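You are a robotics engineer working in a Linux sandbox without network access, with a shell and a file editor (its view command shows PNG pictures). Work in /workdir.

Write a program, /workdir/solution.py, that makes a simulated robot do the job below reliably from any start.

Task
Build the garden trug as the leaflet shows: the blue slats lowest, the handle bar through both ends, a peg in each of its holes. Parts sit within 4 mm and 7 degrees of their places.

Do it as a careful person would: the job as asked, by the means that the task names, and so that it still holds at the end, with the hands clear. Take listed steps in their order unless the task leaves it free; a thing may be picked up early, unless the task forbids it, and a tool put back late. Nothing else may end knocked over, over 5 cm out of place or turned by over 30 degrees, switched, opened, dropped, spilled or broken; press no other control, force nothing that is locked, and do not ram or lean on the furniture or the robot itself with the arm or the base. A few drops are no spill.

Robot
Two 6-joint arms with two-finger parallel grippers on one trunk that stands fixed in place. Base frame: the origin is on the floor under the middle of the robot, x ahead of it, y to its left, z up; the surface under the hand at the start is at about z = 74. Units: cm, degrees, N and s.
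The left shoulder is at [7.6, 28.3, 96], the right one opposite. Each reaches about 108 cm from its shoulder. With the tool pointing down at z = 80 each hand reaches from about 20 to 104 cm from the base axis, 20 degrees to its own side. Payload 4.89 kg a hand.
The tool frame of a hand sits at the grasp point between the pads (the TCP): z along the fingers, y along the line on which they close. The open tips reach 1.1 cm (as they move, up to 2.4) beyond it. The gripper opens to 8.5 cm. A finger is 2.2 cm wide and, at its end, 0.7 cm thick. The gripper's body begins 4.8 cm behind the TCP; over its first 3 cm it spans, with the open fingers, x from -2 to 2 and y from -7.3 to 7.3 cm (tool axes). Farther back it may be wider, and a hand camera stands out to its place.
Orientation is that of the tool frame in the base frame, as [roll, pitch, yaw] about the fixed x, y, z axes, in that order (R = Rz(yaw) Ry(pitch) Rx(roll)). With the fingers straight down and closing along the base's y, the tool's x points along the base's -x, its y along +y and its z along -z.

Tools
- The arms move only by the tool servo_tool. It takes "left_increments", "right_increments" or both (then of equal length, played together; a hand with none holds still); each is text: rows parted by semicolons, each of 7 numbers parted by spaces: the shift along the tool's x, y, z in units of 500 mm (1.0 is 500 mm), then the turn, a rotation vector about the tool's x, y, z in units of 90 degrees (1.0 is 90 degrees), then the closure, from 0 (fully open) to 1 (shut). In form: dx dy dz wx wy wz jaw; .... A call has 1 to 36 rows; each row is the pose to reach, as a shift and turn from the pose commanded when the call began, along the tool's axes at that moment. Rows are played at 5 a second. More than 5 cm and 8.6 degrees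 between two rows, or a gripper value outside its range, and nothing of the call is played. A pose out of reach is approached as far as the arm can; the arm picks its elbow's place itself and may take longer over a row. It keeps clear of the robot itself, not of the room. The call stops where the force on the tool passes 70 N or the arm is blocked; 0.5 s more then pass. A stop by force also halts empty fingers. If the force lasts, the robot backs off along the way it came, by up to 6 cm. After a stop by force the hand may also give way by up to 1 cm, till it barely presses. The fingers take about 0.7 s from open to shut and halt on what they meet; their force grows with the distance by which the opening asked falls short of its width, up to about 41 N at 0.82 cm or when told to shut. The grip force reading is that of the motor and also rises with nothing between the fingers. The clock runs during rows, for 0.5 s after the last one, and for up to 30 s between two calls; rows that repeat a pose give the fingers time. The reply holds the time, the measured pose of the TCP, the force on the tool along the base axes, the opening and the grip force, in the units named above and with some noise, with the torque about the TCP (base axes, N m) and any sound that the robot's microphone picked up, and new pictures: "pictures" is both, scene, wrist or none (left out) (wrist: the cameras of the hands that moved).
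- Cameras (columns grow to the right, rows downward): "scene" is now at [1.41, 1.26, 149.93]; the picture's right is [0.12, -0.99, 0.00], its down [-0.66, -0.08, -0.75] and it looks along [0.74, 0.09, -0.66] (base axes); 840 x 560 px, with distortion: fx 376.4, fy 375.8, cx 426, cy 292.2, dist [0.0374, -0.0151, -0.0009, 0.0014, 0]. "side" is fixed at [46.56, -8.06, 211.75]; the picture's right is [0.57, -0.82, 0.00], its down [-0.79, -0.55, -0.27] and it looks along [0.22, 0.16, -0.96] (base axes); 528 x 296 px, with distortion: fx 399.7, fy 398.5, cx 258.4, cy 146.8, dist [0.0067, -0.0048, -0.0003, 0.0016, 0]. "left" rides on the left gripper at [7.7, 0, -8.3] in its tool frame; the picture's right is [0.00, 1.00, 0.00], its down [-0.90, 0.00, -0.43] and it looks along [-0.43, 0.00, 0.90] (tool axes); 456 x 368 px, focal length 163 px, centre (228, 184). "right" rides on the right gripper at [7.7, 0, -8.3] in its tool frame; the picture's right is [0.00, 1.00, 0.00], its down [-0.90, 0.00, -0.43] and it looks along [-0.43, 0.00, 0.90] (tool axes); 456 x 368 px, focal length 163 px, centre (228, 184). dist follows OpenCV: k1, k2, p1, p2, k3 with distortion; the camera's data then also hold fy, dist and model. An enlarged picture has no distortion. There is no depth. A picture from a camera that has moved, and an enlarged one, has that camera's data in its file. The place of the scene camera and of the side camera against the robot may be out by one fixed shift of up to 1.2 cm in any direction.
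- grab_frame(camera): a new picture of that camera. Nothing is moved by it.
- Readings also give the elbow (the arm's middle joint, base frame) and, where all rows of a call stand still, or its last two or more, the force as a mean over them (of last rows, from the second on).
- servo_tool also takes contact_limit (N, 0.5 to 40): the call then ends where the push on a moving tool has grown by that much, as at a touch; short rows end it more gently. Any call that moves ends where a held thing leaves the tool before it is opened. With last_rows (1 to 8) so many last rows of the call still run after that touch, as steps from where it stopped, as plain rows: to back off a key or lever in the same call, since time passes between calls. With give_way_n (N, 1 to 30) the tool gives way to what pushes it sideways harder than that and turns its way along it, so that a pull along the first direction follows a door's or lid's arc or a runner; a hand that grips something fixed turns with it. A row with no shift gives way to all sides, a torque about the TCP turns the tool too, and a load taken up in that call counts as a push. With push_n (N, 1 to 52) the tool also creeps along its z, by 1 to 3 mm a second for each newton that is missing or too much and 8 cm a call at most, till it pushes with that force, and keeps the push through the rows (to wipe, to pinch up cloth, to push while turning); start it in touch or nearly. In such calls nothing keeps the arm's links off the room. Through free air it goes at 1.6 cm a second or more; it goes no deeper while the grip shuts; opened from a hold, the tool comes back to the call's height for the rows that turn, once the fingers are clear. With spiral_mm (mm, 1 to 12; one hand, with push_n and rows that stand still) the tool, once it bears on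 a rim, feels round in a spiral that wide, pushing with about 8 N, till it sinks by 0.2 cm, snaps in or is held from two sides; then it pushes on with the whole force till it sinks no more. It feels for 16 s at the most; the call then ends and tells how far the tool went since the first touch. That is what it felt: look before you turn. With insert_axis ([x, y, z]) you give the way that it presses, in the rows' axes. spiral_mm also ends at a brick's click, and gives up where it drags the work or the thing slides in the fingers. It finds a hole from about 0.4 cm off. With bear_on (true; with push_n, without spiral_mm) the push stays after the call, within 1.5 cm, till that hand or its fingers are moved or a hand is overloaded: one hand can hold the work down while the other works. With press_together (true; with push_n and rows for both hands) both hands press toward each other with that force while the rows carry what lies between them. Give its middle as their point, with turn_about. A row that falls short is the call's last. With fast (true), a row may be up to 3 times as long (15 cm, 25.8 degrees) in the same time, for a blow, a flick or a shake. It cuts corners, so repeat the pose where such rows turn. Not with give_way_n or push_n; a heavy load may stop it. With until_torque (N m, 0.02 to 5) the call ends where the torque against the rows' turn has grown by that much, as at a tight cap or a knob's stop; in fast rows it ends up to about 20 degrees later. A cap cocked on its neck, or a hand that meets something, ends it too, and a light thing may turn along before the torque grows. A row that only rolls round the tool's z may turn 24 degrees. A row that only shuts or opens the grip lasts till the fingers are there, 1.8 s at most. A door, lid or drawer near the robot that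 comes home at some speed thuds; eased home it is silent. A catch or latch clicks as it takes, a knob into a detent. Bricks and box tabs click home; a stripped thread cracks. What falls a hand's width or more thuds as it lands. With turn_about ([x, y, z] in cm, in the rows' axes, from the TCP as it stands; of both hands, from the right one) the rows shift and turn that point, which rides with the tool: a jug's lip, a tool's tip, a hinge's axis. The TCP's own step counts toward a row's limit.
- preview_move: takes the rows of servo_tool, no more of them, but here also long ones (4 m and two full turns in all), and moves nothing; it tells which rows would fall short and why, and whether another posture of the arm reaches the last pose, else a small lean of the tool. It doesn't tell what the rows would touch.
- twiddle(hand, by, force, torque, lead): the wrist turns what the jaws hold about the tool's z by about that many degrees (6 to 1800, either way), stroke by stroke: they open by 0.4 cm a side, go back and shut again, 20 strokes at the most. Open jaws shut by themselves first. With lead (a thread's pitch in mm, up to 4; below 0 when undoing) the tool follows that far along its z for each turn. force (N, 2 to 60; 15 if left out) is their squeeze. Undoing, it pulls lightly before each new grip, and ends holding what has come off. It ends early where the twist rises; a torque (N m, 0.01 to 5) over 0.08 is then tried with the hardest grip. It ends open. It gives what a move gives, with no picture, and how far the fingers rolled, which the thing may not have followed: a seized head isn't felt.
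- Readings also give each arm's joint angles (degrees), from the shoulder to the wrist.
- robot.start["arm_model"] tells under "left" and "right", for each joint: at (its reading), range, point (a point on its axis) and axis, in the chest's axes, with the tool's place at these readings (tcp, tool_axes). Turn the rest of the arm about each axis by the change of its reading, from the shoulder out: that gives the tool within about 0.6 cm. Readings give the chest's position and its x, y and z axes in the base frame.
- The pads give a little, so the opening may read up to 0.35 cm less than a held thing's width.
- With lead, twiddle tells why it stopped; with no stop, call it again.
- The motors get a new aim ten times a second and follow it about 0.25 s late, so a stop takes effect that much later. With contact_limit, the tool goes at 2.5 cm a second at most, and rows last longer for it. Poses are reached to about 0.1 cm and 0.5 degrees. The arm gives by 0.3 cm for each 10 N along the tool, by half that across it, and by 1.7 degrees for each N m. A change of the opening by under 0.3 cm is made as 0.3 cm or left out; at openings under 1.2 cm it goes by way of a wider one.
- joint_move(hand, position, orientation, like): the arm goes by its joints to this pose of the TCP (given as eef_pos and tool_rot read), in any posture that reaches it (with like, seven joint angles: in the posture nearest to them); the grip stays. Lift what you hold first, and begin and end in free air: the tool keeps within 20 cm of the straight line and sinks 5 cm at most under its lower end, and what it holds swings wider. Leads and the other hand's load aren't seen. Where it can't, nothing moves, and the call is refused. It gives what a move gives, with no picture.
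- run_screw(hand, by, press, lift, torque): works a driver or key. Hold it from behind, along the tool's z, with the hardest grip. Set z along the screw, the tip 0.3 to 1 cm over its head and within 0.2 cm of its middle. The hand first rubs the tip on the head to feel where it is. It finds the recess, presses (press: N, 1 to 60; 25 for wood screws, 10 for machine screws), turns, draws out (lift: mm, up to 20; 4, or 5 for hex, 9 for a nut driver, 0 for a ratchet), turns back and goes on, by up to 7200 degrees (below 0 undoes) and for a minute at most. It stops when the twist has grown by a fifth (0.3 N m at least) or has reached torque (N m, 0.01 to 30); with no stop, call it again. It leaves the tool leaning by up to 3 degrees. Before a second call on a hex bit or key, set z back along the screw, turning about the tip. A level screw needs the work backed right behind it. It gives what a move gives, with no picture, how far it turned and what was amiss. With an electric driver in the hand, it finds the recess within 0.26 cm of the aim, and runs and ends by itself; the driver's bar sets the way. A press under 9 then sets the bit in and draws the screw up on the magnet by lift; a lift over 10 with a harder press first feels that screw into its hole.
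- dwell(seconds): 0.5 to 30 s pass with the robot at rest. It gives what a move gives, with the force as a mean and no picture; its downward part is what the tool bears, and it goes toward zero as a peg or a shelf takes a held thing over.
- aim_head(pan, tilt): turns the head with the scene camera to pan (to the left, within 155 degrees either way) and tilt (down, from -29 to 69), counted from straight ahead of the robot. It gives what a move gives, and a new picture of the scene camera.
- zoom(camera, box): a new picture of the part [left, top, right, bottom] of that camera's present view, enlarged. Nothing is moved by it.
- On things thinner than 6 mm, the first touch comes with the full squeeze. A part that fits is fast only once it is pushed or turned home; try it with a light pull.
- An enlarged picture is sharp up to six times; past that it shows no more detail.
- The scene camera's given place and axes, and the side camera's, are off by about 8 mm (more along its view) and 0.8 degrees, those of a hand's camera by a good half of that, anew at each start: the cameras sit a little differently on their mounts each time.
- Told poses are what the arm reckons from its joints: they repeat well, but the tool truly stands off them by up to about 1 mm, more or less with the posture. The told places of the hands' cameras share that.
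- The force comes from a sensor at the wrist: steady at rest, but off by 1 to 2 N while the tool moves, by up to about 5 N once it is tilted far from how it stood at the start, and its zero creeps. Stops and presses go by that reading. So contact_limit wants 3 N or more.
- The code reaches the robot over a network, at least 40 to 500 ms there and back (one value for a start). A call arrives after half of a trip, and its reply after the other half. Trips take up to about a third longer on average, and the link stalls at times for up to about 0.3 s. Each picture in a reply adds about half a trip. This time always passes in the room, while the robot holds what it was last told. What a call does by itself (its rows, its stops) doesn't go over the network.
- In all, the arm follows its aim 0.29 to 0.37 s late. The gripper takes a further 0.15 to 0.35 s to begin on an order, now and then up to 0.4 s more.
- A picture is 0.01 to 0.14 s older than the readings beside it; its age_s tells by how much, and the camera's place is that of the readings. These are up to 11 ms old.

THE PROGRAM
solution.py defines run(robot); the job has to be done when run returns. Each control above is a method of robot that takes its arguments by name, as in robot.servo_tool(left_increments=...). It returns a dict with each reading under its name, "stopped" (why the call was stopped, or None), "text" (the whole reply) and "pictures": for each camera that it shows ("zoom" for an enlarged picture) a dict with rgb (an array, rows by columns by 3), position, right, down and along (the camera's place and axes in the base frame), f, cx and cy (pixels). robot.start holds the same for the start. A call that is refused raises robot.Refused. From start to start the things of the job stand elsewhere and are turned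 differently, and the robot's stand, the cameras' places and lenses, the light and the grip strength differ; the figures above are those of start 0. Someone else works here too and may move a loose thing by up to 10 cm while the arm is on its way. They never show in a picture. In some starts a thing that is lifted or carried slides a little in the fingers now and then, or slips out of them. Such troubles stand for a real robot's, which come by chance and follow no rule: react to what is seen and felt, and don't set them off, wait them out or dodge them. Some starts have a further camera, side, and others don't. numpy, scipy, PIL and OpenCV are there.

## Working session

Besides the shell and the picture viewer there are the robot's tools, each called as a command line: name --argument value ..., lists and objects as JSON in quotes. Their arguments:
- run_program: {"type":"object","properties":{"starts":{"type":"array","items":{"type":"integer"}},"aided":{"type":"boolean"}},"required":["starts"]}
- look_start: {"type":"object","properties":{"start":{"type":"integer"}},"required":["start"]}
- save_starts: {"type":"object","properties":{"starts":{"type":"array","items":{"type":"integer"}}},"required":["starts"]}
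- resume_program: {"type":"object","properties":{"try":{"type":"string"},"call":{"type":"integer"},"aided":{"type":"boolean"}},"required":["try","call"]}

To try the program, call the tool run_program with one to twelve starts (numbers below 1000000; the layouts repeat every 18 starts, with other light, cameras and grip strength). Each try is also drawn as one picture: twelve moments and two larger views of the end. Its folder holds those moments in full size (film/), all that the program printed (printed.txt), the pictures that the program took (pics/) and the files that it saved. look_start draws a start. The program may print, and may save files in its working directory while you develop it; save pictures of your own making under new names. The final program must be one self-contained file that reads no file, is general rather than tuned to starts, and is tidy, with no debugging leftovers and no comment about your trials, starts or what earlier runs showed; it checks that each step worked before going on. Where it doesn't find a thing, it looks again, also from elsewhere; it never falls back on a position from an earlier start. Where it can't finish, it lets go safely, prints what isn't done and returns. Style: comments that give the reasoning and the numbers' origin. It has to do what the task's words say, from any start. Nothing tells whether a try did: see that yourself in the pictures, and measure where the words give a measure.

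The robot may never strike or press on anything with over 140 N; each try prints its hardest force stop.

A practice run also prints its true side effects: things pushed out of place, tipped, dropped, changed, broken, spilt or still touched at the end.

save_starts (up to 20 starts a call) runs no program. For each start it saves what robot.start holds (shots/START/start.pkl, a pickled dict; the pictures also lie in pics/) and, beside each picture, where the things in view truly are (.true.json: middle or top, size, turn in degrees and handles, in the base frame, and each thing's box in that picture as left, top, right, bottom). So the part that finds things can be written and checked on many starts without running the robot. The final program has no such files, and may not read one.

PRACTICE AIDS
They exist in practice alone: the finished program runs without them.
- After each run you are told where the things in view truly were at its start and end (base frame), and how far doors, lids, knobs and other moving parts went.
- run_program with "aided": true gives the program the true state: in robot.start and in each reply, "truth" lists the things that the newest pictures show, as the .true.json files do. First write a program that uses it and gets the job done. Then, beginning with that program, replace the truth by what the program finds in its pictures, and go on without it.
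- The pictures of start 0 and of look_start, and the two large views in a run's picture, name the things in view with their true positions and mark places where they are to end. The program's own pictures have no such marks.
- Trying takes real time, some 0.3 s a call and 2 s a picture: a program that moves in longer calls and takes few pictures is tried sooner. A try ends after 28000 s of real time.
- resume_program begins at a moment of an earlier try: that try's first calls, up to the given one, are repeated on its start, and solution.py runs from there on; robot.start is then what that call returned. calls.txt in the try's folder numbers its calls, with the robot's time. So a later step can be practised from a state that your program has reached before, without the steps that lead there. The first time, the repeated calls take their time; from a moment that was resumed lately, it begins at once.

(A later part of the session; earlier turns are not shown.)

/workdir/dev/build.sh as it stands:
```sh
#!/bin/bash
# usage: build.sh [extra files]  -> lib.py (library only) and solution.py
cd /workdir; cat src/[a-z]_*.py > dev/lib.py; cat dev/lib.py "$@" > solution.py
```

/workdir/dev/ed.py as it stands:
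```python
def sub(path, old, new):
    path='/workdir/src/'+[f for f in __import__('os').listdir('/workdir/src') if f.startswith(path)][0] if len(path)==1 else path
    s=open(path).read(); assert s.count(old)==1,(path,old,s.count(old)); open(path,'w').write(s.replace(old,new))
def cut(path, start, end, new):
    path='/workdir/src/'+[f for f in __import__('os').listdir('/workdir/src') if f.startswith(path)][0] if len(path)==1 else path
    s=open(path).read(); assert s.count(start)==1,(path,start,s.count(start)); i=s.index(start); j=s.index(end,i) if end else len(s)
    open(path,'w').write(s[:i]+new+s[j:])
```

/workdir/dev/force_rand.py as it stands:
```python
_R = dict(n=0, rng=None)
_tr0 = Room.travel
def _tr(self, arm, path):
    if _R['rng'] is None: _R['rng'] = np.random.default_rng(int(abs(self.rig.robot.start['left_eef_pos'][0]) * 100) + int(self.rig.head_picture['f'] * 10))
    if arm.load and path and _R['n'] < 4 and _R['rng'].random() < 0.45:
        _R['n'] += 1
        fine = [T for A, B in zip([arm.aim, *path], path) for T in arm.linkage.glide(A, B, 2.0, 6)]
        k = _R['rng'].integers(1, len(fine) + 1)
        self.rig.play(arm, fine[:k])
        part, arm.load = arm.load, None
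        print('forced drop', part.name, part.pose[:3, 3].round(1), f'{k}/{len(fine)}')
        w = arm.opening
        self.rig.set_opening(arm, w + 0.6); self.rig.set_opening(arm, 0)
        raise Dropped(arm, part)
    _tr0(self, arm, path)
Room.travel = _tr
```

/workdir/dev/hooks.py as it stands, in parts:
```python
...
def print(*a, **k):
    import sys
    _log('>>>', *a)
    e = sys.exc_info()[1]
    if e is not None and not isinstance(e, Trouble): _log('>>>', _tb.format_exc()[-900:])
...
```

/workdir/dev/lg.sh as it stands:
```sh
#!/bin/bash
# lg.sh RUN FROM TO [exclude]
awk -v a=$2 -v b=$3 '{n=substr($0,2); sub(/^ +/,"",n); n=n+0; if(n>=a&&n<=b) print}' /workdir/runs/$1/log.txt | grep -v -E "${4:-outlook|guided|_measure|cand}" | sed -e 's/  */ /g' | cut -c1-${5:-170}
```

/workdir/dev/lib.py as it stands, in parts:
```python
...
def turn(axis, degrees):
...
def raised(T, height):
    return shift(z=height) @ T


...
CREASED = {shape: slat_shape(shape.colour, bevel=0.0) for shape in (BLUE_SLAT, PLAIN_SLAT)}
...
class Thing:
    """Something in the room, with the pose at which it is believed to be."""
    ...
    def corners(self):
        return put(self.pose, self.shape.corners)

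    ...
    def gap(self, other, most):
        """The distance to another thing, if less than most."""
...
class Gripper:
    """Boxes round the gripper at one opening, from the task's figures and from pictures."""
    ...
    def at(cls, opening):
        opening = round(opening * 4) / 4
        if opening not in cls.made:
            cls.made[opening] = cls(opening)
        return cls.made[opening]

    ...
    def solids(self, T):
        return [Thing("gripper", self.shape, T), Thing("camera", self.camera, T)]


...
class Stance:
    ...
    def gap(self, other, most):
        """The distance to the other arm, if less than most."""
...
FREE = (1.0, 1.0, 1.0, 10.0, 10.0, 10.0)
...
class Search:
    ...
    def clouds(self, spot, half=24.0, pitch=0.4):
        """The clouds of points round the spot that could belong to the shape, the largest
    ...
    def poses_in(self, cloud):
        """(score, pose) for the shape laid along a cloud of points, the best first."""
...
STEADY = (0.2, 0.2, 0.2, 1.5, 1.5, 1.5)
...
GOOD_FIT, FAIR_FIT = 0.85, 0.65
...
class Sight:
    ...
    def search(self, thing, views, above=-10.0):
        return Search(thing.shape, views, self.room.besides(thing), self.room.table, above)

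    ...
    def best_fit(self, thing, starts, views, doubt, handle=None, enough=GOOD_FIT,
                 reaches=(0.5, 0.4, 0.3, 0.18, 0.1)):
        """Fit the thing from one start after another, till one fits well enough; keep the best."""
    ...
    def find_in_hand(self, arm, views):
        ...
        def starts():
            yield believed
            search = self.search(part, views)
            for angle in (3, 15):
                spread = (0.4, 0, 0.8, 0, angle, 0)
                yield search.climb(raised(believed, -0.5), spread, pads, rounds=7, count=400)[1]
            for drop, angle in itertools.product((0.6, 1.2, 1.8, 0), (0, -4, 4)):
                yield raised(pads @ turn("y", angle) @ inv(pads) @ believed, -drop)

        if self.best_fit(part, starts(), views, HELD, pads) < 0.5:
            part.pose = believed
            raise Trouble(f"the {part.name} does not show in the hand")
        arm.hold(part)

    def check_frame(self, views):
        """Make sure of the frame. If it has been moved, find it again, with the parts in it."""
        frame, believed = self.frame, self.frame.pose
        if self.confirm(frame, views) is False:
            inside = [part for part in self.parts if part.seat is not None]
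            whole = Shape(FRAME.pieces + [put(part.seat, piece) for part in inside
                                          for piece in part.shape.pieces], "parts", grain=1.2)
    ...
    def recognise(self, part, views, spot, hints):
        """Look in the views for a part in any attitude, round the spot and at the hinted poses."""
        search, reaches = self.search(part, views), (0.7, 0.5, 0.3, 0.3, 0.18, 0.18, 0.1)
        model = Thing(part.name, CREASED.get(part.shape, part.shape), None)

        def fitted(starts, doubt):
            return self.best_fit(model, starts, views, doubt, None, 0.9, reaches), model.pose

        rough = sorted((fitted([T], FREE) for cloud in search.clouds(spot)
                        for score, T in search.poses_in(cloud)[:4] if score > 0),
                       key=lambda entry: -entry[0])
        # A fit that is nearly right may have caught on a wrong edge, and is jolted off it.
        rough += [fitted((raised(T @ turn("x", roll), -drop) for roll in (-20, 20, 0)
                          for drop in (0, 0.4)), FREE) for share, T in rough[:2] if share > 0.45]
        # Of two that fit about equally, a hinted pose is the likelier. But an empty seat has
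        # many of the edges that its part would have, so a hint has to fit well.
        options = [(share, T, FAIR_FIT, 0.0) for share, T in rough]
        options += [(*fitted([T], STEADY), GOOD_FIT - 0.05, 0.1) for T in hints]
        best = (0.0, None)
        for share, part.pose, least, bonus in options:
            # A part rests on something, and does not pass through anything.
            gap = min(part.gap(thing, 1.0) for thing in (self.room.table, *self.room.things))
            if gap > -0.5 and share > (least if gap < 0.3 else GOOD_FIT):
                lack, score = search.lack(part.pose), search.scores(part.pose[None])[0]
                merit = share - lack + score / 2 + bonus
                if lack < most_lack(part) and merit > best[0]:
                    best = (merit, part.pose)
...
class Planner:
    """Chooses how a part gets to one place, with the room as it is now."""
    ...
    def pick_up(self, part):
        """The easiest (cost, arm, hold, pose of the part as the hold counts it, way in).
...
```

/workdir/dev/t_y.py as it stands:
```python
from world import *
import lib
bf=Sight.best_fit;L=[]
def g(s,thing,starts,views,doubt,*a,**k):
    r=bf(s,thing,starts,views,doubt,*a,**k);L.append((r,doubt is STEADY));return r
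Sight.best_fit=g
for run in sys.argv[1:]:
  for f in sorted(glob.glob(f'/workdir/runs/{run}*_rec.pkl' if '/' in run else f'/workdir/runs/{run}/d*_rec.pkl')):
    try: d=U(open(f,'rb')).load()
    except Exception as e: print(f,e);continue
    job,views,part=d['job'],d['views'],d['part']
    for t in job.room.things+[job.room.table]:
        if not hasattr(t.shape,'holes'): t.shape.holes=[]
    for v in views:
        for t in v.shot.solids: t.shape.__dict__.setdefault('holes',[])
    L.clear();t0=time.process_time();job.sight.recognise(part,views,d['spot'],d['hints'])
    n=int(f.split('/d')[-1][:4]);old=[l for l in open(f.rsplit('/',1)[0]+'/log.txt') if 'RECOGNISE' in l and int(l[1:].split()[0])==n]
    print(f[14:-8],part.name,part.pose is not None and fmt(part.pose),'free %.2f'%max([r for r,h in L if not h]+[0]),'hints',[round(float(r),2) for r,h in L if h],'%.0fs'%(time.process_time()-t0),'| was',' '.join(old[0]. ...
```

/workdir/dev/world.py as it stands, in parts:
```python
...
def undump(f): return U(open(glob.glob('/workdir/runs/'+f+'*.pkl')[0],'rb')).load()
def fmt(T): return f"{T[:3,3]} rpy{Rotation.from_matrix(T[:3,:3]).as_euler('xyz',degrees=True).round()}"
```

```bash
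cd /workdir/dev; cat > e21.py <<'E'
from ed import *
cut('f','''        search, reaches = self.search(part, views), (0.7''','''        best = (0.0, None)''','''        search = self.search(part, views)
        model = Thing(part.name, CREASED.get(part.shape, part.shape), None)

        def fitted(thing, starts, doubt, reaches=(0.7, 0.5, 0.3, 0.3, 0.18, 0.1)):
            return self.best_fit(thing, starts, views, doubt, None, 0.9, reaches), thing.pose

        found = sorted((fitted(model, [T], FREE) for cloud in search.clouds(spot)
                        for score, T in search.poses_in(cloud)[:4] if score > 0),
                       key=lambda entry: -entry[0])
        # A fit that is nearly right may have caught on a wrong edge, and is jolted off it.
        jolts = list(itertools.product((0, -14, 14, -24, 24), (0, -0.3)))
        found += [fitted(model, (raised(T @ turn("x", roll), z) for roll, z in jolts), FREE,
                         (0.24, 0.24, 0.18, 0.1)) for share, T in found[:2] if share > 0.45]
        # Of two that fit about equally, a hinted pose is the likelier. But an empty seat has
        # many of the edges that its part would have, so a hint has to fit well.
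        options = [(share, T, FAIR_FIT, 0.0) for share, T in found]
        options += [(*fitted(part, [T], STEADY), GOOD_FIT - 0.05, 0.1) for T in hints]
''')
E
python3 e21.py; cd /workdir; dev/build.sh dev/debug.py dev/hooks.py dev/force_rand.py; cd dev;  (timeout 400 python3 t_y.py 017_start63/d025 017_start56/d021 019_start1/d009 019_start1/d019 019_start0/d013 019_start0/d015 019_start0/d018 019_start7/d014 > ../tmp/y1.txt &); python3 t_y.py  019_start8/d0157 019_start4/d0107 019_start5/d020 019_start5/d025 019_start5/d026 019_start5/d029 019_start5/d033; sleep 5; cat ../tmp/y1.txt
```

```text
019_start8/d0157 blue slat [ 70.7 -13.9  75.9] rpy[-0.  0. 85.] free 0.87 hints [0.35, 0.57] 17s | was [ 70.71 -13.91 75.9 ] rpy[ 0.1 0. 85.2]
019_start4/d0107 blue slat [83.7 48.6 74.5] rpy[ 91.   0. -87.] free 0.81 hints [0.22, 0.31, 0.42] 10s | was [83.74 48.65 74.43] rpy[ 92.6 0. -86.5]
019_start5/d0202 plain slat [ 77.3 -15.1  76.3] rpy[  90.    0. -159.] free 0.83 hints [0.22, 0.53] 16s | was False
019_start5/d0251 plain slat [ 77.3 -15.1  76.3] rpy[  89.    0. -159.] free 0.78 hints [0.17, 0.56] 12s | was False
019_start5/d0263 plain slat False free 0.37 hints [0.62, 0.67] 3s | was [74.34 15.68 81.09] rpy[-5.7 -0.7 93.7]
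019_start5/d0290 plain slat False free 0.75 hints [0.56, 0.55] 12s | was False
019_start5/d0339 plain slat [ 77.3 -15.1  76.3] rpy[  89.    0. -159.] free 0.80 hints [0.68, 0.56] 10s | was [74.43 15.72 81.02] rpy[ 5.6 0.8 -86.1]
017_start63/d0252 plain slat [86.3 17.1 80.9] rpy[  0.  -0. -83.] free 0.00 hints [0.88, 0.88] 4s | was [86.34 17.08 80.9 ] rpy[ 0.3 -0.1 -83.1]
017_start56/d0214 plain slat [67.8 21.6 80.9] rpy[-0. -0. 88.] free 0.00 hints [0.97, 0.97] 1s | was [67.77 21.56 80.94] rpy[-0.4 -0.1 88.3]
019_start1/d0098 blue slat [61.  14.3 75.5] rpy[  96.    6. -110.] free 0.79 hints [0.3, 0.32] 6s | was [60.92 14.35 75.84] rpy[ 112.5 5.4 -109.8]
019_start1/d0192 blue slat [63.2 12.6 75.8] rpy[  94.    7. -125.] free 0.86 hints [0.4, 0.43] 6s | was [63.12 12.67 76.08] rpy[ 111.9 7. -125. ]
019_start0/d0130 blue slat [63.5  8.1 75.7] rpy[  92.    7. -158.] free 0.77 hints [0.31, 0.39] 11s | was [63.47 8.04 75.85] rpy[ 76.6 6.4 -158.4]
019_start0/d0156 blue slat [62.8 10.2 75.6] rpy[  92.    6. -159.] free 0.77 hints [0.26, 0.32] 6s | was [62.75 10.14 75.8 ] rpy[ 76.4 6.8 -159.2]
019_start0/d0182 blue slat [62.1 12.5 75.5] rpy[  93.    6. -159.] free 0.82 hints [0.24, 0.32] 8s | was [62.14 12.48 75.54] rpy[ 92.7 6.2 -159.2]
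019_start7/d0141 blue slat [67.6 14.6 75.6] rpy[101.  -4. -73.] free 0.77 hints [0.44, 0.4] 9s | was [67.49 14.56 75.63] rpy[119.6 -4. -73.5]
```

run_program --starts '[0,1,5,7,10,11,12,13]'

```text
start 0: the program ran to its end; ended at 1128 s after 429 calls; force stops 0; side effects: none; picture: runs/020_start0/film.png
truly, at the start (base frame, cm): trug frame middle [80.7, 17.1, 83.0], turned -92.0 degrees; side slat middle [79.6, 47.5, 76.5], turned -90.0 degrees; side slat middle [79.6, -7.5, 76.5], turned -90.0 degrees; side slat middle [84.4, 47.5, 76.5], turned -90.0 degrees; side slat middle [84.4, -7.5, 76.5], turned -90.0 degrees; handle bar middle [70.3, 17.7, 75.0], turned -90.0 degrees; locking peg middle [87.6, -3.5, 76.5], turned -131.0 degrees; locking peg middle [90.6, 8.0, 76.5], turned 162.0 degrees
truly, at the end (base frame, cm): trug frame middle [80.6, 17.1, 83.0], turned -92.0 degrees; side slat middle [76.0, 17.2, 77.1], turned 88.0 degrees; side slat middle [85.3, 17.0, 77.1], turned 89.0 degrees; side slat middle [85.4, 17.0, 80.9], turned 89.0 degrees; side slat middle [75.9, 17.2, 80.9], turned 88.0 degrees; handle bar middle [80.6, 17.1, 88.9], turned 88.0 degrees; locking peg middle [81.0, 30.1, 89.6], turned 134.0 degrees; locking peg middle [80.2, 4.1, 89.6], turned -25.0 degrees
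[ 44] >>> forced drop blue slat [82.9 45.1 94.4] 33/54
[ 47] >>> Trouble: the blue slat slipped out of the left hand.
[110] >>> Trouble: the right arm has no clear way.
[112] >>> forced drop blue slat [62.3  8.  81.8] 5/29
[115] >>> Trouble: the blue slat slipped out of the left hand.
[142] >>> forced drop blue slat [59.   8.  77.6] 17/17
[145] >>> Trouble: the blue slat slipped out of the left hand.
[219] >>> forced drop plain slat [85.9 43.1 84.7] 31/61
[222] >>> Trouble: the plain slat slipped out of the left hand.

start 1: the program ran to its end; ended at 1230 s after 485 calls; force stops 0; side effects: none; picture: runs/020_start1/film.png
truly, at the start (base frame, cm): trug frame middle [86.0, 20.8, 83.0], turned -112.0 degrees; side slat middle [84.6, 47.5, 76.5], turned -90.0 degrees; side slat middle [84.6, -7.5, 76.5], turned -90.0 degrees; side slat middle [89.4, 47.5, 76.5], turned -90.0 degrees; side slat middle [89.4, -7.5, 76.5], turned -90.0 degrees; handle bar middle [65.8, 19.7, 75.0], turned -74.0 degrees; locking peg middle [95.0, -5.8, 76.5], turned -10.0 degrees; locking peg middle [66.4, -10.7, 76.5], turned 166.0 degrees
truly, at the end (base frame, cm): trug frame middle [86.0, 20.8, 83.0], turned -112.0 degrees; side slat middle [90.3, 19.0, 77.1], turned 68.0 degrees; side slat middle [81.6, 22.5, 77.1], turned 68.0 degrees; side slat middle [90.3, 19.0, 80.9], turned -112.0 degrees; side slat middle [81.6, 22.6, 80.9], turned -112.0 degrees; handle bar middle [86.0, 20.8, 88.9], turned -112.0 degrees; locking peg middle [81.0, 8.8, 89.6], turned 45.0 degrees; locking peg middle [90.9, 32.9, 89.6], turned -97.0 degrees
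[ 83] >>> forced drop blue slat [65.1 12.9 81.4] 15/29
[ 86] >>> Trouble: the blue slat slipped out of the left hand.
[189] >>> forced drop plain slat [74.9 -1.2 82.5] 10/14
[192] >>> Trouble: the plain slat slipped out of the right hand.
[232] >>> forced drop plain slat [63.3 10.6 82.7] 9/22
[235] >>> Trouble: the plain slat slipped out of the left hand.
[307] >>> forced drop plain slat [64.  1. 83.] 19/19
[310] >>> Trouble: the plain slat slipped out of the right hand.

start 5: the program ran to its end; ended at 1358 s after 483 calls; force stops 0; side effects: none; picture: runs/020_start5/film.png
truly, at the start (base frame, cm): trug frame middle [78.7, 16.1, 83.0], turned -87.0 degrees; side slat middle [74.6, 42.5, 76.5], turned -90.0 degrees; side slat middle [74.6, -12.5, 76.5], turned -90.0 degrees; side slat middle [79.4, 42.5, 76.5], turned -90.0 degrees; side slat middle [79.4, -12.5, 76.5], turned -90.0 degrees; handle bar middle [54.9, 21.4, 75.0], turned 88.0 degrees; locking peg middle [83.0, -4.7, 76.5], turned 93.0 degrees; locking peg middle [64.2, 8.3, 76.5], turned -134.0 degrees
truly, at the end (base frame, cm): trug frame middle [78.7, 16.1, 83.0], turned -87.0 degrees; side slat middle [73.9, 15.8, 77.1], turned 93.0 degrees; side slat middle [83.4, 16.4, 77.1], turned 93.0 degrees; side slat middle [83.4, 16.4, 80.9], turned 93.0 degrees; side slat middle [74.0, 15.8, 80.9], turned 93.0 degrees; handle bar middle [78.7, 16.1, 88.9], turned -87.0 degrees; locking peg middle [79.3, 3.1, 89.6], turned 140.0 degrees; locking peg middle [78.0, 29.0, 89.6], turned 45.0 degrees
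[ 45] >>> Trouble: the blue slat slipped out of the left hand.
[103] >>> forced drop blue slat [65.2 30.1 82.9] 12/24
[106] >>> Trouble: the blue slat slipped out of the left hand.
[208] >>> forced drop plain slat [ 76.  -13.5  85. ] 18/49
[211] >>> Trouble: the plain slat slipped out of the right hand.
[239] >>> forced drop plain slat [ 75.3 -14.1  81.6] 2/17
[242] >>> Trouble: the plain slat slipped out of the right hand.
[283] >>> forced drop plain slat [62.7 10.5 93.3] 13/47
[286] >>> Trouble: the plain slat slipped out of the left hand.

start 7: the program ran to its end; ended at 1327 s after 467 calls; force stops 0; side effects: none; picture: runs/020_start7/film.png
truly, at the start (base frame, cm): trug frame middle [74.0, 12.6, 83.0], turned -93.0 degrees; side slat middle [74.6, 37.5, 76.5], turned -90.0 degrees; side slat middle [74.6, -17.5, 76.5], turned -90.0 degrees; side slat middle [79.4, 37.5, 76.5], turned -90.0 degrees; side slat middle [79.4, -17.5, 76.5], turned -90.0 degrees; handle bar middle [60.8, 19.8, 75.0], turned -104.0 degrees; locking peg middle [83.1, 1.3, 76.5], turned 67.0 degrees; locking peg middle [60.7, -2.2, 76.5], turned -81.0 degrees
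truly, at the end (base frame, cm): trug frame middle [73.9, 12.6, 83.0], turned -93.0 degrees; side slat middle [78.5, 12.3, 77.1], turned 87.0 degrees; side slat middle [69.2, 12.8, 77.1], turned -93.0 degrees; side slat middle [78.5, 12.3, 80.9], turned 87.0 degrees; side slat middle [69.2, 12.8, 80.9], turned 87.0 degrees; handle bar middle [73.9, 12.6, 88.9], turned -93.0 degrees; locking peg middle [74.6, 25.5, 89.6], turned 97.0 degrees; locking peg middle [73.2, -0.3, 89.6], turned 10.0 degrees
[ 58] >>> forced drop blue slat [83.7 30.4 91.3] 44/55
[ 61] >>> Trouble: the blue slat slipped out of the left hand.
[120] >>> forced drop blue slat [69.1 12.8 90.5] 28/28
[123] >>> Trouble: the blue slat slipped out of the right hand.
[187] >>> forced drop plain slat [ 77.7 -17.5  82.1] 1/25
[190] >>> Trouble: the plain slat slipped out of the right hand.
[218] >>> forced drop plain slat [59.5 -1.5 82. ] 25/29
[221] >>> Trouble: the plain slat slipped out of the right hand.
[304] >>> Trouble: the bar is not where it was.

start 10: the program ran to its end; ended at 1127 s after 470 calls; force stops 0; side effects: none; picture: runs/020_start10/film.png
truly, at the start (base frame, cm): trug frame middle [82.0, 9.3, 83.0], turned 96.0 degrees; side slat middle [79.6, 37.5, 76.5], turned -90.0 degrees; side slat middle [79.6, -17.5, 76.5], turned -90.0 degrees; side slat middle [84.4, 37.5, 76.5], turned -90.0 degrees; side slat middle [84.4, -17.5, 76.5], turned -90.0 degrees; handle bar middle [62.1, 5.8, 75.0], turned -61.0 degrees; locking peg middle [64.2, -15.2, 76.5], turned 6.0 degrees; locking peg middle [93.7, -17.1, 76.5], turned -36.0 degrees
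truly, at the end (base frame, cm): trug frame middle [82.0, 9.3, 83.0], turned 96.0 degrees; side slat middle [77.3, 8.8, 77.1], turned 96.0 degrees; side slat middle [86.8, 9.8, 77.1], turned -84.0 degrees; side slat middle [86.7, 9.8, 80.9], turned 96.0 degrees; side slat middle [77.4, 8.8, 80.9], turned -84.0 degrees; handle bar middle [82.0, 9.2, 88.9], turned 96.0 degrees; locking peg middle [83.4, -3.7, 89.6], turned 83.0 degrees; locking peg middle [80.6, 22.2, 89.6], turned -100.0 degrees
[ 44] >>> forced drop blue slat [88.9 29.7 90.5] 11/21
[ 47] >>> Trouble: the blue slat slipped out of the left hand.
[ 75] >>> forced drop blue slat [86.  31.8 94.9] 37/56
[ 78] >>> Trouble: the blue slat slipped out of the left hand.
[106] >>> forced drop blue slat [76.2  5.7 97.4] 21/32
[109] >>> Trouble: the blue slat slipped out of the left hand.
[136] >>> forced drop blue slat [67.5  7.  79.6] 5/20
[139] >>> Trouble: the blue slat slipped out of the right hand.

start 11: the program ran to its end; ended at 2293 s after 746 calls; force stops 0; side effects: none; picture: runs/020_start11/film.png
truly, at the start (base frame, cm): trug frame middle [85.4, 22.2, 83.0], turned -89.0 degrees; side slat middle [84.6, 52.5, 76.5], turned -90.0 degrees; side slat middle [84.6, -2.5, 76.5], turned -90.0 degrees; side slat middle [89.4, 52.5, 76.5], turned -90.0 degrees; side slat middle [89.4, -2.5, 76.5], turned -90.0 degrees; handle bar middle [68.8, 10.4, 75.0], turned -86.0 degrees; locking peg middle [73.5, 17.4, 76.5], turned -34.0 degrees; locking peg middle [73.3, 13.6, 76.5], turned 168.0 degrees
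truly, at the end (base frame, cm): trug frame middle [85.3, 22.2, 83.0], turned -89.0 degrees; side slat middle [90.0, 22.3, 77.1], turned -89.0 degrees; side slat middle [80.6, 22.2, 77.1], turned -89.0 degrees; side slat middle [80.6, 22.1, 80.9], turned -89.0 degrees; side slat middle [90.1, 22.2, 80.9], turned -89.0 degrees; handle bar middle [85.4, 22.2, 88.9], turned -89.0 degrees; locking peg middle [85.5, 9.2, 89.6], turned -176.0 degrees; locking peg middle [85.2, 35.1, 89.6], turned -74.0 degrees
[ 77] >>> forced drop blue slat [73.7 12.1 95.2] 52/59
[ 80] >>> Trouble: the blue slat slipped out of the left hand.
[162] >>> forced drop plain slat [88.2 30.4 97. ] 44/50
[165] >>> Trouble: the plain slat slipped out of the left hand.
[224] >>> Trouble: the fingers met something on the way down to the plain slat.
[249] >>> Trouble: the fingers met something on the way down to the plain slat.
[274] >>> Trouble: the fingers met something on the way down to the plain slat.
[299] >>> Trouble: the fingers met something on the way down to the plain slat.
[323] >>> Trouble: the fingers met something on the way down to the plain slat.
[348] >>> Trouble: the fingers met something on the way down to the plain slat.
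[363] >>> Trouble: no hand can get at the plain slat.
[419] >>> forced drop plain slat [63.5 -5.1 82.1] 10/18
[422] >>> Trouble: the plain slat slipped out of the right hand.
[484] >>> forced drop plain slat [63.9 -4.2 79.6] 1/33
[487] >>> Trouble: the plain slat slipped out of the right hand.
solution.py:2412: UserWarning: Gimbal lock detected. Setting third angle to zero since it is not possible to uniquely determine all angles.
  if after: after(self, r, _time.process_time() - t0, *a, **k)

start 12: the program ran to its end; ended at 829 s after 317 calls; force stops 0; side effects: none; picture: runs/020_start12/film.png
truly, at the start (base frame, cm): trug frame middle [74.0, 20.0, 83.0], turned -90.0 degrees; side slat middle [74.6, 47.5, 76.5], turned -90.0 degrees; side slat middle [74.6, -7.5, 76.5], turned -90.0 degrees; side slat middle [79.4, 47.5, 76.5], turned -90.0 degrees; side slat middle [79.4, -7.5, 76.5], turned -90.0 degrees; handle bar middle [64.0, 20.6, 75.0], turned 86.0 degrees; locking peg middle [55.4, 12.1, 76.5], turned 72.0 degrees; locking peg middle [82.6, 12.1, 76.5], turned 145.0 degrees
truly, at the end (base frame, cm): trug frame middle [74.0, 20.0, 83.0], turned -90.0 degrees; side slat middle [78.7, 20.0, 77.1], turned 90.0 degrees; side slat middle [69.2, 20.1, 77.1], turned -90.0 degrees; side slat middle [78.7, 20.0, 80.9], turned 90.0 degrees; side slat middle [69.2, 20.0, 80.9], turned -90.0 degrees; handle bar middle [74.0, 20.0, 88.9], turned -90.0 degrees; locking peg middle [74.1, 33.0, 89.6], turned -163.0 degrees; locking peg middle [73.9, 7.1, 89.6], turned 51.0 degrees
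[212] >>> forced drop peg [57.  17.7 83.9] 8/27
[215] >>> Trouble: the peg slipped out of the left hand.

start 13: the program ran to its end; ended at 1365 s after 404 calls; force stops 0; side effects: tg slat1 is still touched; picture: runs/020_start13/film.png
truly, at the start (base frame, cm): trug frame middle [83.3, 21.3, 83.0], turned -92.0 degrees; side slat middle [84.6, 47.5, 76.5], turned -90.0 degrees; side slat middle [84.6, -7.5, 76.5], turned -90.0 degrees; side slat middle [89.4, 47.5, 76.5], turned -90.0 degrees; side slat middle [89.4, -7.5, 76.5], turned -90.0 degrees; handle bar middle [72.6, 25.5, 75.0], turned -89.0 degrees; locking peg middle [95.1, 20.5, 76.5], turned 56.0 degrees; locking peg middle [99.3, -11.9, 76.5], turned -94.0 degrees
truly, at the end (base frame, cm): trug frame middle [86.1, 12.6, 83.0], turned -52.0 degrees; side slat middle [89.8, 15.5, 77.1], turned 129.0 degrees; side slat middle [37.4, 48.0, 111.5], turned 180.0 degrees; side slat middle [89.4, 47.5, 76.5], turned -90.0 degrees; side slat middle [89.4, -11.1, 76.5], turned -91.0 degrees; handle bar middle [70.9, 25.4, 75.0], turned -96.0 degrees; locking peg middle [95.6, 20.5, 76.5], turned 58.0 degrees; locking peg middle [99.3, -11.9, 76.5], turned -94.0 degrees
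[ 80] >>> forced drop blue slat [74.2 13.6 87.3] 46/51
[ 83] >>> Trouble: the blue slat slipped out of the left hand.
[108] >>> forced drop blue slat [64.1  8.  78.8] 7/7
[111] >>> Trouble: the blue slat slipped out of the left hand.
[184] >>> Trouble: there is nothing to be seen that makes a blue slat in its groove.
[247] >>> Trouble: there is nothing to be seen that makes a blue slat in its groove.
[404] >>> Trouble: there is nothing to be seen that makes a blue slat in its groove.
[404] >>> Not done: a blue slat in its groove.
[404] >>> Not done: a plain slat on a blue one.
[404] >>> Not done: a plain slat on a blue one.
[404] >>> Not done: the bar through both ends.
[404] >>> Not done: a peg in the bar.
[404] >>> Not done: a peg in the bar.
```

```bash
cd /workdir; dev/lg.sh 020_start13 78 190 | head -70; echo; dev/lg.sh 020_start11 160 420 'outlook|guided|_measure|cand|lack' | head -70
```

```text
[ 78 217s] route left [[81.0, -5.0, 88.0], [72.0, 8.0, 88.0], [79.0, 21.0, 93.0]] cpu 0.6
[ 80 228s] >>> forced drop blue slat [74.2 13.6 87.3] 46/51
[ 81 230s] TEXT heard: thud
[ 82 232s] lose blue slat [74.17 13.58 87.35] rpy[ -0.1 0.1 -92. ]
[ 83 234s] >>> Trouble: the blue slat slipped out of the left hand.
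[ 98 268s] fit o022_recognise.jpg blue slat 0.89 d0.07 [75.63 13.76 75.68] rpy[41.6 0.1 82.6]
[ 98 268s] RECOGNISE blue slat [74.17 13.58] [75.63 13.76 75.68] rpy[41.6 0.1 82.6] o023_recognise.jpg cpu 7.2
[ 98 268s] plan blue slat [75.63 13.76 75.68] -> [78.6 21.38 77.11] 22.25 left shift [-9.3 0.53 0.6 ] rpy[138.4 0. -0. ] INDIRECT cpu 0.9
[103 285s] fit o024_confirm.jpg blue slat 0.87 d0.08 [75.55 13.78 75.7 ] rpy[41.6 0.1 82.6]
[103 285s] fit o025_confirm.jpg blue slat 0.87 d0.08 [75.55 13.78 75.7 ] rpy[41.6 0.1 82.6]
[106 293s] took left 0.88 [-0.2 0.3 0.9]
[107 295s] meeting None cpu 0.0
[107 295s] resting [63.94 -1.31 76.63] rpy[180. -0.1 90.2] cpu 0.0
[107 295s] route left [[64.0, -1.0, 80.0]] cpu 0.3
[108 298s] >>> forced drop blue slat [64.1 8. 78.8] 7/7
[110 302s] lose blue slat [64.06 8.03 78.82] rpy[41.5 -0.2 89.8]
[111 304s] >>> Trouble: the blue slat slipped out of the left hand.
[127 350s] RECOGNISE blue slat [64.06 8.03] False o026_recognise.jpg cpu 0.8
[138 391s] RECOGNISE blue slat [92.3 21.23] False o027_recognise.jpg cpu 17.6
[149 445s] RECOGNISE blue slat [88.3 -6.77] False o028_recognise.jpg cpu 6.9
[160 482s] RECOGNISE blue slat [88.3 49.23] False o029_recognise.jpg cpu 2.5
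[172 523s] RECOGNISE blue slat [67.3 7.23] False o030_recognise.jpg cpu 8.8
[184 573s] RECOGNISE blue slat [67.3 39.23] False o031_recognise.jpg cpu 0.7
[184 573s] >>> Trouble: there is nothing to be seen that makes a blue slat in its groove.
[187 573s] fit o032_confirm.jpg frame 0.14 d0.10 [83.38 21.19 74.01] rpy[-0. 0. 88.2]
[187 573s] fit o033_confirm.jpg frame 0.13 d0.40 [83.16 21.05 74.02] rpy[-0. 0. 87.4]
[190 573s] fit o034_check_frame.jpg frame 0.91 d0.53 [90.74 12.44 73.96] rpy[ -0. 0. 102.5]
[190 573s] fit o035_confirm.jpg plain slat 0.76 d0.29 [89.5 -7.69 76.5 ] rpy[-0. -0. 89.1]
[190 573s] fit o036_confirm.jpg plain slat 0.75 d0.29 [89.51 -7.72 76.5 ] rpy[-0. -0. 89.1]
[190 573s] fit o037_confirm.jpg peg 1.00 d0.45 [95.64 20.44 76.51] rpy[ 0. -0. -2.2]
[190 573s] fit o038_confirm.jpg peg 1.00 d0.45 [95.64 20.44 76.51] rpy[ 0. -0. -2.2]

[160 488s] route left [[85.0, 52.0, 88.0], [86.0, 37.0, 102.0], [89.0, 27.0, 98.0], [90.0, 22.0, 93.0]] cpu 2.9
[162 502s] >>> forced drop plain slat [88.2 30.4 97. ] 44/50
[164 506s] lose plain slat [88.21 30.43 97.02] rpy[ 0.1 0. -89.3]
[165 509s] >>> Trouble: the plain slat slipped out of the left hand.
[182 562s] fit o040_recognise.jpg plain slat 0.86 d0.10 [93.48 33.37 74.87] rpy[70.6 -0.7 89.8]
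[182 562s] RECOGNISE plain slat [88.21 30.43] [93.48 33.37 74.87] rpy[70.6 -0.7 89.8] o041_recognise.jpg cpu 7.5
[182 562s] plan plain slat [93.48 33.37 74.87] -> [90.05 22.25 80.93] 24.92 left pass [-9.3 -1.89 0. ] rpy[ 90. 0. 180.] INDIRECT cpu 0.5
[182 562s] plan plain slat [89.62 -2.59 76.49] -> [90.05 22.25 80.93] 9.78 left fit [-2.81 0. 2.22] rpy[180. -30. 180.] direct cpu 2.0
[184 579s] route left None cpu 9.8
[189 601s] fit o042_confirm.jpg plain slat 0.89 d0.11 [89.54 -2.59 76.48] rpy[-0. -0. 90.2]
[189 601s] fit o043_confirm.jpg plain slat 0.97 d0.27 [89.36 -2.58 76.49] rpy[-0. -0. 90.1]
[192 611s] took left 0.88 [0.1 1.2 0.3]
[193 614s] route left [[89.0, -5.0, 88.0], [79.0, -5.0, 95.0], [79.0, -5.0, 102.0], [89.0, 20.0, 98.0], [90.0, 19.0, 93.0]] cpu 3.2
[198 628s] measured [ 0.14 -0.11 9.65] F [ 0.1 0.8 -0.3] w 0.88
[204 637s] measured [-0.02 -0.04 4.55] F [ 0.4 1. -0.5] w 0.88
[211 648s] fit o046_confirm.jpg plain slat 0.95 d0.07 [90.08 22.22 80.99] rpy[-0.7 -0.1 90.9]
[211 648s] fit o047_confirm.jpg plain slat 0.95 d0.08 [90.08 22.23 80.99] rpy[-0.8 -0.1 90.9]
[211 648s] SEATED plain slat [ 0.03 -0.01 0.01 -0.74 -0.03 0.2 ]
[215 656s] plan plain slat [93.48 33.37 74.87] -> [80.67 22.14 80.97] 24.92 left pass [-9.3 -1.89 0. ] rpy[ 90. 0. 180.] INDIRECT cpu 0.4
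[220 669s] fit o048_confirm.jpg plain slat 0.89 d0.03 [93.5 33.36 74.85] rpy[-70.6 0.7 -90.2]
[220 669s] fit o049_confirm.jpg plain slat 0.84 d0.02 [93.48 33.37 74.86] rpy[-70.6 0.7 -90.3]
[222 676s] STOP servo_tool stopped in row 9 (left hand): the force on the tool changed by as much as was asked; the commanded pose now lies on the row's line, as far alon
[224 680s] lose plain slat [93.5 33.36 74.85] rpy[-70.6 0.7 -90.2]
[224 680s] >>> Trouble: the fingers met something on the way down to the plain slat.
[240 738s] fit o050_recognise.jpg plain slat 0.95 d0.01 [93.46 33.33 74.96] rpy[-70.9 0.3 -90.1]
[240 738s] RECOGNISE plain slat [93.5 33.36] [93.46 33.33 74.96] rpy[-70.9 0.3 -90.1] o051_recognise.jpg cpu 8.8
[240 738s] plan plain slat [93.46 33.33 74.96] -> [80.69 22.13 80.95] 24.59 left pass [-9.3 -1.89 0. ] rpy[ 90. 0. 180.] INDIRECT cpu 0.6
[245 755s] fit o052_confirm.jpg plain slat 0.90 d0.07 [93.44 33.35 74.95] rpy[-70.9 0.3 -90.4]
[245 755s] fit o053_confirm.jpg plain slat 0.88 d0.08 [93.43 33.35 74.94] rpy[-70.9 0.3 -90.4]
[247 762s] STOP servo_tool stopped in row 9 (left hand): the force on the tool changed by as much as was asked; the commanded pose now lies on the row's line, as far alon
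[249 767s] lose plain slat [93.44 33.35 74.95] rpy[-70.9 0.3 -90.4]
[249 767s] >>> Trouble: the fingers met something on the way down to the plain slat.
[265 825s] fit o054_recognise.jpg plain slat 0.94 d0.00 [93.45 33.34 74.91] rpy[-70.8 0.3 -90.1]
[265 825s] RECOGNISE plain slat [93.44 33.35] [93.45 33.34 74.91] rpy[-70.8 0.3 -90.1] o055_recognise.jpg cpu 7.4
[265 825s] plan plain slat [93.45 33.34 74.91] -> [80.67 22.14 80.94] 24.65 left pass [-9.3 -1.89 0. ] rpy[ 90. 0. 180.] INDIRECT cpu 0.4
[270 840s] fit o056_confirm.jpg plain slat 0.88 d0.08 [93.44 33.34 74.91] rpy[-70.8 0.3 -90.6]
[270 840s] fit o057_confirm.jpg plain slat 0.87 d0.07 [93.46 33.34 74.92] rpy[-70.8 0.3 -90.5]
[272 847s] STOP servo_tool stopped in row 9 (left hand): the force on the tool changed by as much as was asked; the commanded pose now lies on the row's line, as far alon
[274 852s] lose plain slat [93.44 33.34 74.91] rpy[-70.8 0.3 -90.6]
[274 852s] >>> Trouble: the fingers met something on the way down to the plain slat.
[290 910s] fit o058_recognise.jpg plain slat 0.94 d0.02 [93.46 33.32 74.94] rpy[-71.4 0.4 -90.1]
[290 910s] RECOGNISE plain slat [93.44 33.34] [93.46 33.32 74.94] rpy[-71.4 0.4 -90.1] o059_recognise.jpg cpu 7.7
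[290 910s] plan plain slat [93.46 33.32 74.94] -> [80.67 22.13 80.94] 24.78 left pass [-9.3 -1.89 0. ] rpy[ 90. 0. 180.] INDIRECT cpu 0.4
[295 926s] fit o060_confirm.jpg plain slat 0.85 d0.09 [93.47 33.41 74.95] rpy[-71.4 0.4 -90.2]
[295 926s] fit o061_confirm.jpg plain slat 0.83 d0.09 [93.47 33.41 74.94] rpy[-71.4 0.4 -90.2]
[297 933s] STOP servo_tool stopped in row 10 (left hand): the force on the tool changed by as much as was asked; the commanded pose now lies on the row's line, as far alo
[299 937s] lose plain slat [93.47 33.41 74.95] rpy[-71.4 0.4 -90.2]
[299 937s] >>> Trouble: the fingers met something on the way down to the plain slat.
[314 987s] fit o062_recognise.jpg plain slat 0.86 d0.02 [93.51 33.41 74.92] rpy[-72.1 -0.5 -90.1]
[314 987s] RECOGNISE plain slat [93.47 33.41] [93.51 33.41 74.92] rpy[-72.1 -0.5 -90.1] o063_recognise.jpg cpu 15.2
[314 987s] plan plain slat [93.51 33.41 74.92] -> [80.67 22.12 80.93] 28.36 left pass [-9.3 -1.89 0. ] rpy[ 90. 0. 180.] INDIRECT cpu 0.4
[319 1011s] fit o064_confirm.jpg plain slat 0.81 d0.07 [93.49 33.36 74.9 ] rpy[-72.1 -0.5 -90.2]
[319 1011s] fit o065_confirm.jpg plain slat 0.80 d0.07 [93.49 33.36 74.9 ] rpy[-72.1 -0.5 -90.2]
[321 1018s] STOP servo_tool stopped in row 10 (left hand): the force on the tool changed by as much as was asked; the commanded pose now lies on the row's line, as far al
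[323 1022s] lose plain slat [93.49 33.36 74.9 ] rpy[-72.1 -0.5 -90.2]
[323 1022s] >>> Trouble: the fingers met something on the way down to the plain slat.
[339 1080s] fit o066_recognise.jpg plain slat 0.95 d0.05 [93.49 33.35 74.84] rpy[-73.8 0.3 -90.4]
[339 1080s] RECOGNISE plain slat [93.49 33.36] [93.49 33.35 74.84] rpy[-73.8 0.3 -90.4] o067_recognise.jpg cpu 8.6
[339 1080s] plan plain slat [93.49 33.35 74.84] -> [80.66 22.13 80.93] 28.58 left pass [-9.3 -1.89 0. ] rpy[ 90. 0. 180.] INDIRECT cpu 0.5
[344 1098s] fit o068_confirm.jpg plain slat 0.82 d0.08 [93.51 33.37 74.84] rpy[-73.8 0.3 -90.1]
[344 1098s] fit o069_confirm.jpg plain slat 0.88 d0.16 [93.54 33.38 74.84] rpy[-73.8 0.3 -89.9]
[346 1104s] STOP servo_tool stopped in row 9 (left hand): the force on the tool changed by as much as was asked; the commanded pose now lies on the row's line, as far alo
[348 1109s] lose plain slat [93.54 33.38 74.84] rpy[-73.8 0.3 -89.9]
[348 1109s] >>> Trouble: the fingers met something on the way down to the plain slat.
[363 1158s] fit o070_recognise.jpg plain slat 0.88 d0.03 [93.56 33.37 74.89] rpy[-75.5 -0.2 -90.3]
[363 1158s] RECOGNISE plain slat [93.54 33.38] [93.56 33.37 74.89] rpy[-75.5 -0.2 -90.3] o071_recognise.jpg cpu 11.5
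[363 1158s] plan plain slat [93.56 33.37 74.89] -> [80.67 22.13 80.92] inf cpu 0.3
[363 1158s] plan plain slat [93.54 29.37 74.89] -> [80.67 22.13 80.92] inf cpu 0.2
[363 1158s] plan plain slat [93.58 37.37 74.89] -> [80.67 22.13 80.92] inf cpu 0.3
[363 1158s] plan plain slat [93.6 41.37 74.89] -> [80.67 22.13 80.92] inf cpu 0.2
```

View /workdir/runs/020_start13/film.png

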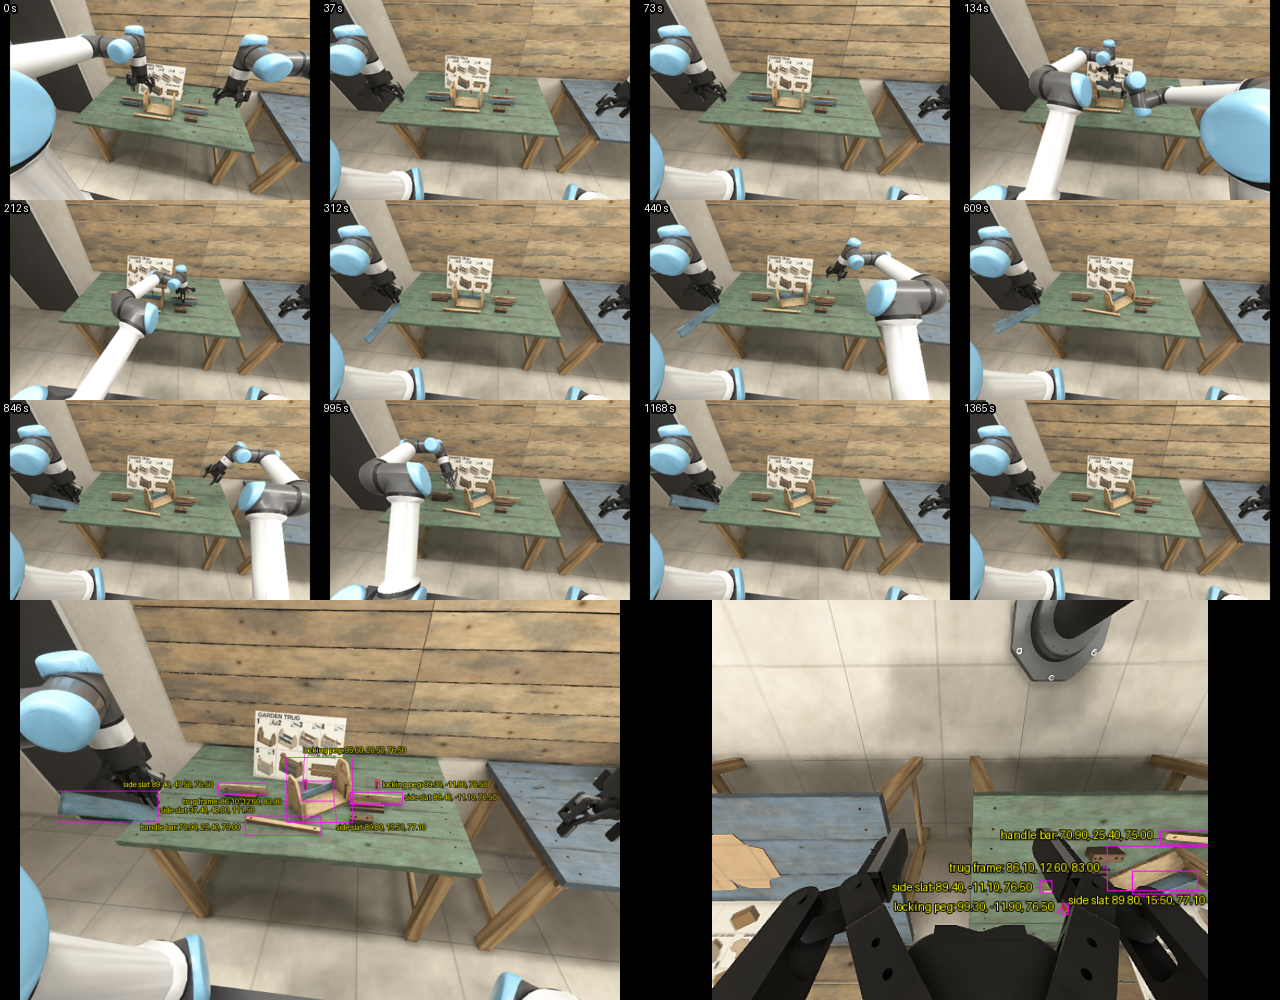

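```bash
cd /workdir; grep -E "^\[(222|247)" runs/020_start11/log.txt | cut -c1-600; dev/lg.sh 020_start11 363 420 'outlook|guided|_measure|cand|lack| inf ' | head -30; grep -h "shut to" runs/0*/log.txt | sed 's/.*shut to//' | sort | uniq -c; ls runs/020_start11/*.pkl; cd dev; python3 - <<'E'
from world import *
d=undump('020_start11/d0215_pick');job,part=d['job'],d['part']
c,arm,hold,twin,way=Planner(job.room,d['place']).pick_up(part)
T=twin@hold.tool;print(c,hold.opening,fmt(T))
g=Gripper.at(hold.opening).solids(T)
print('lowest',g[0].corners[:,2].min()-job.room.level)
for t in job.room.things: print(t.name,round(min(s.gap(t,2) for s in g),2))
E
```

```text
[222   676s]   STOP servo_tool stopped in row 9 (left hand): the force on the tool changed by as much as was asked; the commanded pose now lies on the row's line, as far along as the tool got [('left', [-1.1, -0.2, 1.2], 5.56), ('right', [0.6, 0.3, 1.0], 8.52)]
[247   762s]   STOP servo_tool stopped in row 9 (left hand): the force on the tool changed by as much as was asked; the commanded pose now lies on the row's line, as far along as the tool got [('left', [-1.2, -0.1, 0.9], 5.56), ('right', [0.6, 0.3, 0.5], 8.52)]
[363 1158s] fit o070_recognise.jpg plain slat 0.88 d0.03 [93.56 33.37 74.89] rpy[-75.5 -0.2 -90.3]
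[363 1158s] RECOGNISE plain slat [93.54 33.38] [93.56 33.37 74.89] rpy[-75.5 -0.2 -90.3] o071_recognise.jpg cpu 11.5
[363 1158s] PUSH plain slat [93.56 33.37 74.89] rpy[-75.5 -0.2 -90.3] None cpu 1.3
[363 1158s] lose plain slat [93.56 33.37 74.89] rpy[-75.5 -0.2 -90.3]
[363 1158s] >>> Trouble: no hand can get at the plain slat.
[377 1213s] fit o072_recognise.jpg plain slat 0.87 d0.07 [93.48 33.34 74.69] rpy[-75.2 1.2 -90.4]
[377 1213s] RECOGNISE plain slat [93.56 33.37] [93.48 33.34 74.69] rpy[-75.2 1.2 -90.4] o073_recognise.jpg cpu 7.8
[377 1213s] plan plain slat [93.48 33.34 74.69] -> [80.65 22.13 80.92] 29.96 left pass [ 9.74 -2.07 0. ] rpy[ 90. 0. -168.] INDIRECT cpu 0.4
[382 1229s] fit o074_confirm.jpg plain slat 0.90 d0.15 [93.49 33.26 74.69] rpy[-104.8 -1.2 90.1]
[382 1229s] fit o075_confirm.jpg plain slat 0.90 d0.15 [93.5 33.26 74.69] rpy[-104.8 -1.2 90.1]
[385 1239s] took left 3.8 [ 0.2 -0.1 2.4]
[387 1242s] meeting None cpu 0.1
[387 1242s] resting [59.84 -4.17 76.79] rpy[180. -12. -65.1] cpu 0.1
[387 1242s] route left [[94.0, 53.0, 91.0], [94.0, 53.0, 98.0], [71.0, 43.0, 98.0], [64.0, 13.0, 80.0], [60.0, -4.0, 80.0]] cpu 4.3
[390 1264s] STOP servo_tool stopped in row 11 (left hand): the force on the tool changed by as much as was asked; the commanded pose now lies on the row's line, as far al
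[392 1269s] lose plain slat [ 64.04 -13.03 74.66] rpy[-90. -0.1 115. ]
[408 1322s] fit o076_recognise.jpg plain slat 0.90 d0.00 [ 64.03 -12.93 74.52] rpy[-89.1 -0.1 115. ]
[408 1322s] RECOGNISE plain slat [ 64.04 -13.03] [ 64.03 -12.93 74.52] rpy[-89.1 -0.1 115. ] o077_recognise.jpg cpu 9.0
[408 1322s] plan plain slat [ 64.03 -12.93 74.52] -> [80.65 22.13 80.92] 11.20 right pass [ 3.5 -1.89 0. ] rpy[ 90. 0. 180.] INDIRECT cpu 1.1
[413 1340s] fit o078_confirm.jpg plain slat 0.96 d0.09 [ 64. -13.01 74.49] rpy[-90.9 0.1 -65.1]
[413 1340s] fit o079_confirm.jpg plain slat 0.96 d0.09 [ 64. -13.01 74.49] rpy[-90.9 0.1 -65.1]
[416 1350s] took right 3.8 [ 0.1 -0.1 0.6]
[418 1352s] meeting ('[67.48 -0.33 84.45] rpy[135. -0.1 179.9]', '[-4. 0. 1.99] rpy[180. 0. 180.]') cpu 0.1
[418 1352s] route right [[67.0, -0.0, 84.0]] cpu 0.4
[419 1357s] >>> forced drop plain slat [63.5 -5.1 82.1] 10/18
[420 1359s] TEXT heard: thud
      1  0.0 cm on the bar.
      6  0.0 cm on the blue slat.
      5  0.0 cm on the plain slat.
runs/020_start11/d0096_rec.pkl
runs/020_start11/d0107_rec.pkl
runs/020_start11/d0118_rec.pkl
runs/020_start11/d0182_pick.pkl
runs/020_start11/d0182_rec.pkl
runs/020_start11/d0184_route.pkl
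runs/020_start11/d0215_pick.pkl
runs/020_start11/d0240_pick.pkl
runs/020_start11/d0240_rec.pkl
runs/020_start11/d0265_pick.pkl
runs/020_start11/d0265_rec.pkl
runs/020_start11/d0290_pick.pkl
runs/020_start11/d0290_rec.pkl
runs/020_start11/d0314_pick.pkl
runs/020_start11/d0314_rec.pkl
runs/020_start11/d0339_pick.pkl
runs/020_start11/d0339_rec.pkl
runs/020_start11/d0363_pick.pkl
runs/020_start11/d0363_rec.pkl
runs/020_start11/d0377_rec.pkl
24.919435837783197 5.6 [92.9 42.7 76.8] rpy[161.  -1.  90.]
lowest -0.21121982404527273
leaflet 0.15
frame 2.0
blue slat 2.0
rack 1.36
rack 2
bar 2
rack 1.35
plain slat 2.0
rack 2
block 2
blue slat 2.0
peg 2
peg 2
plain slat 0.85
```

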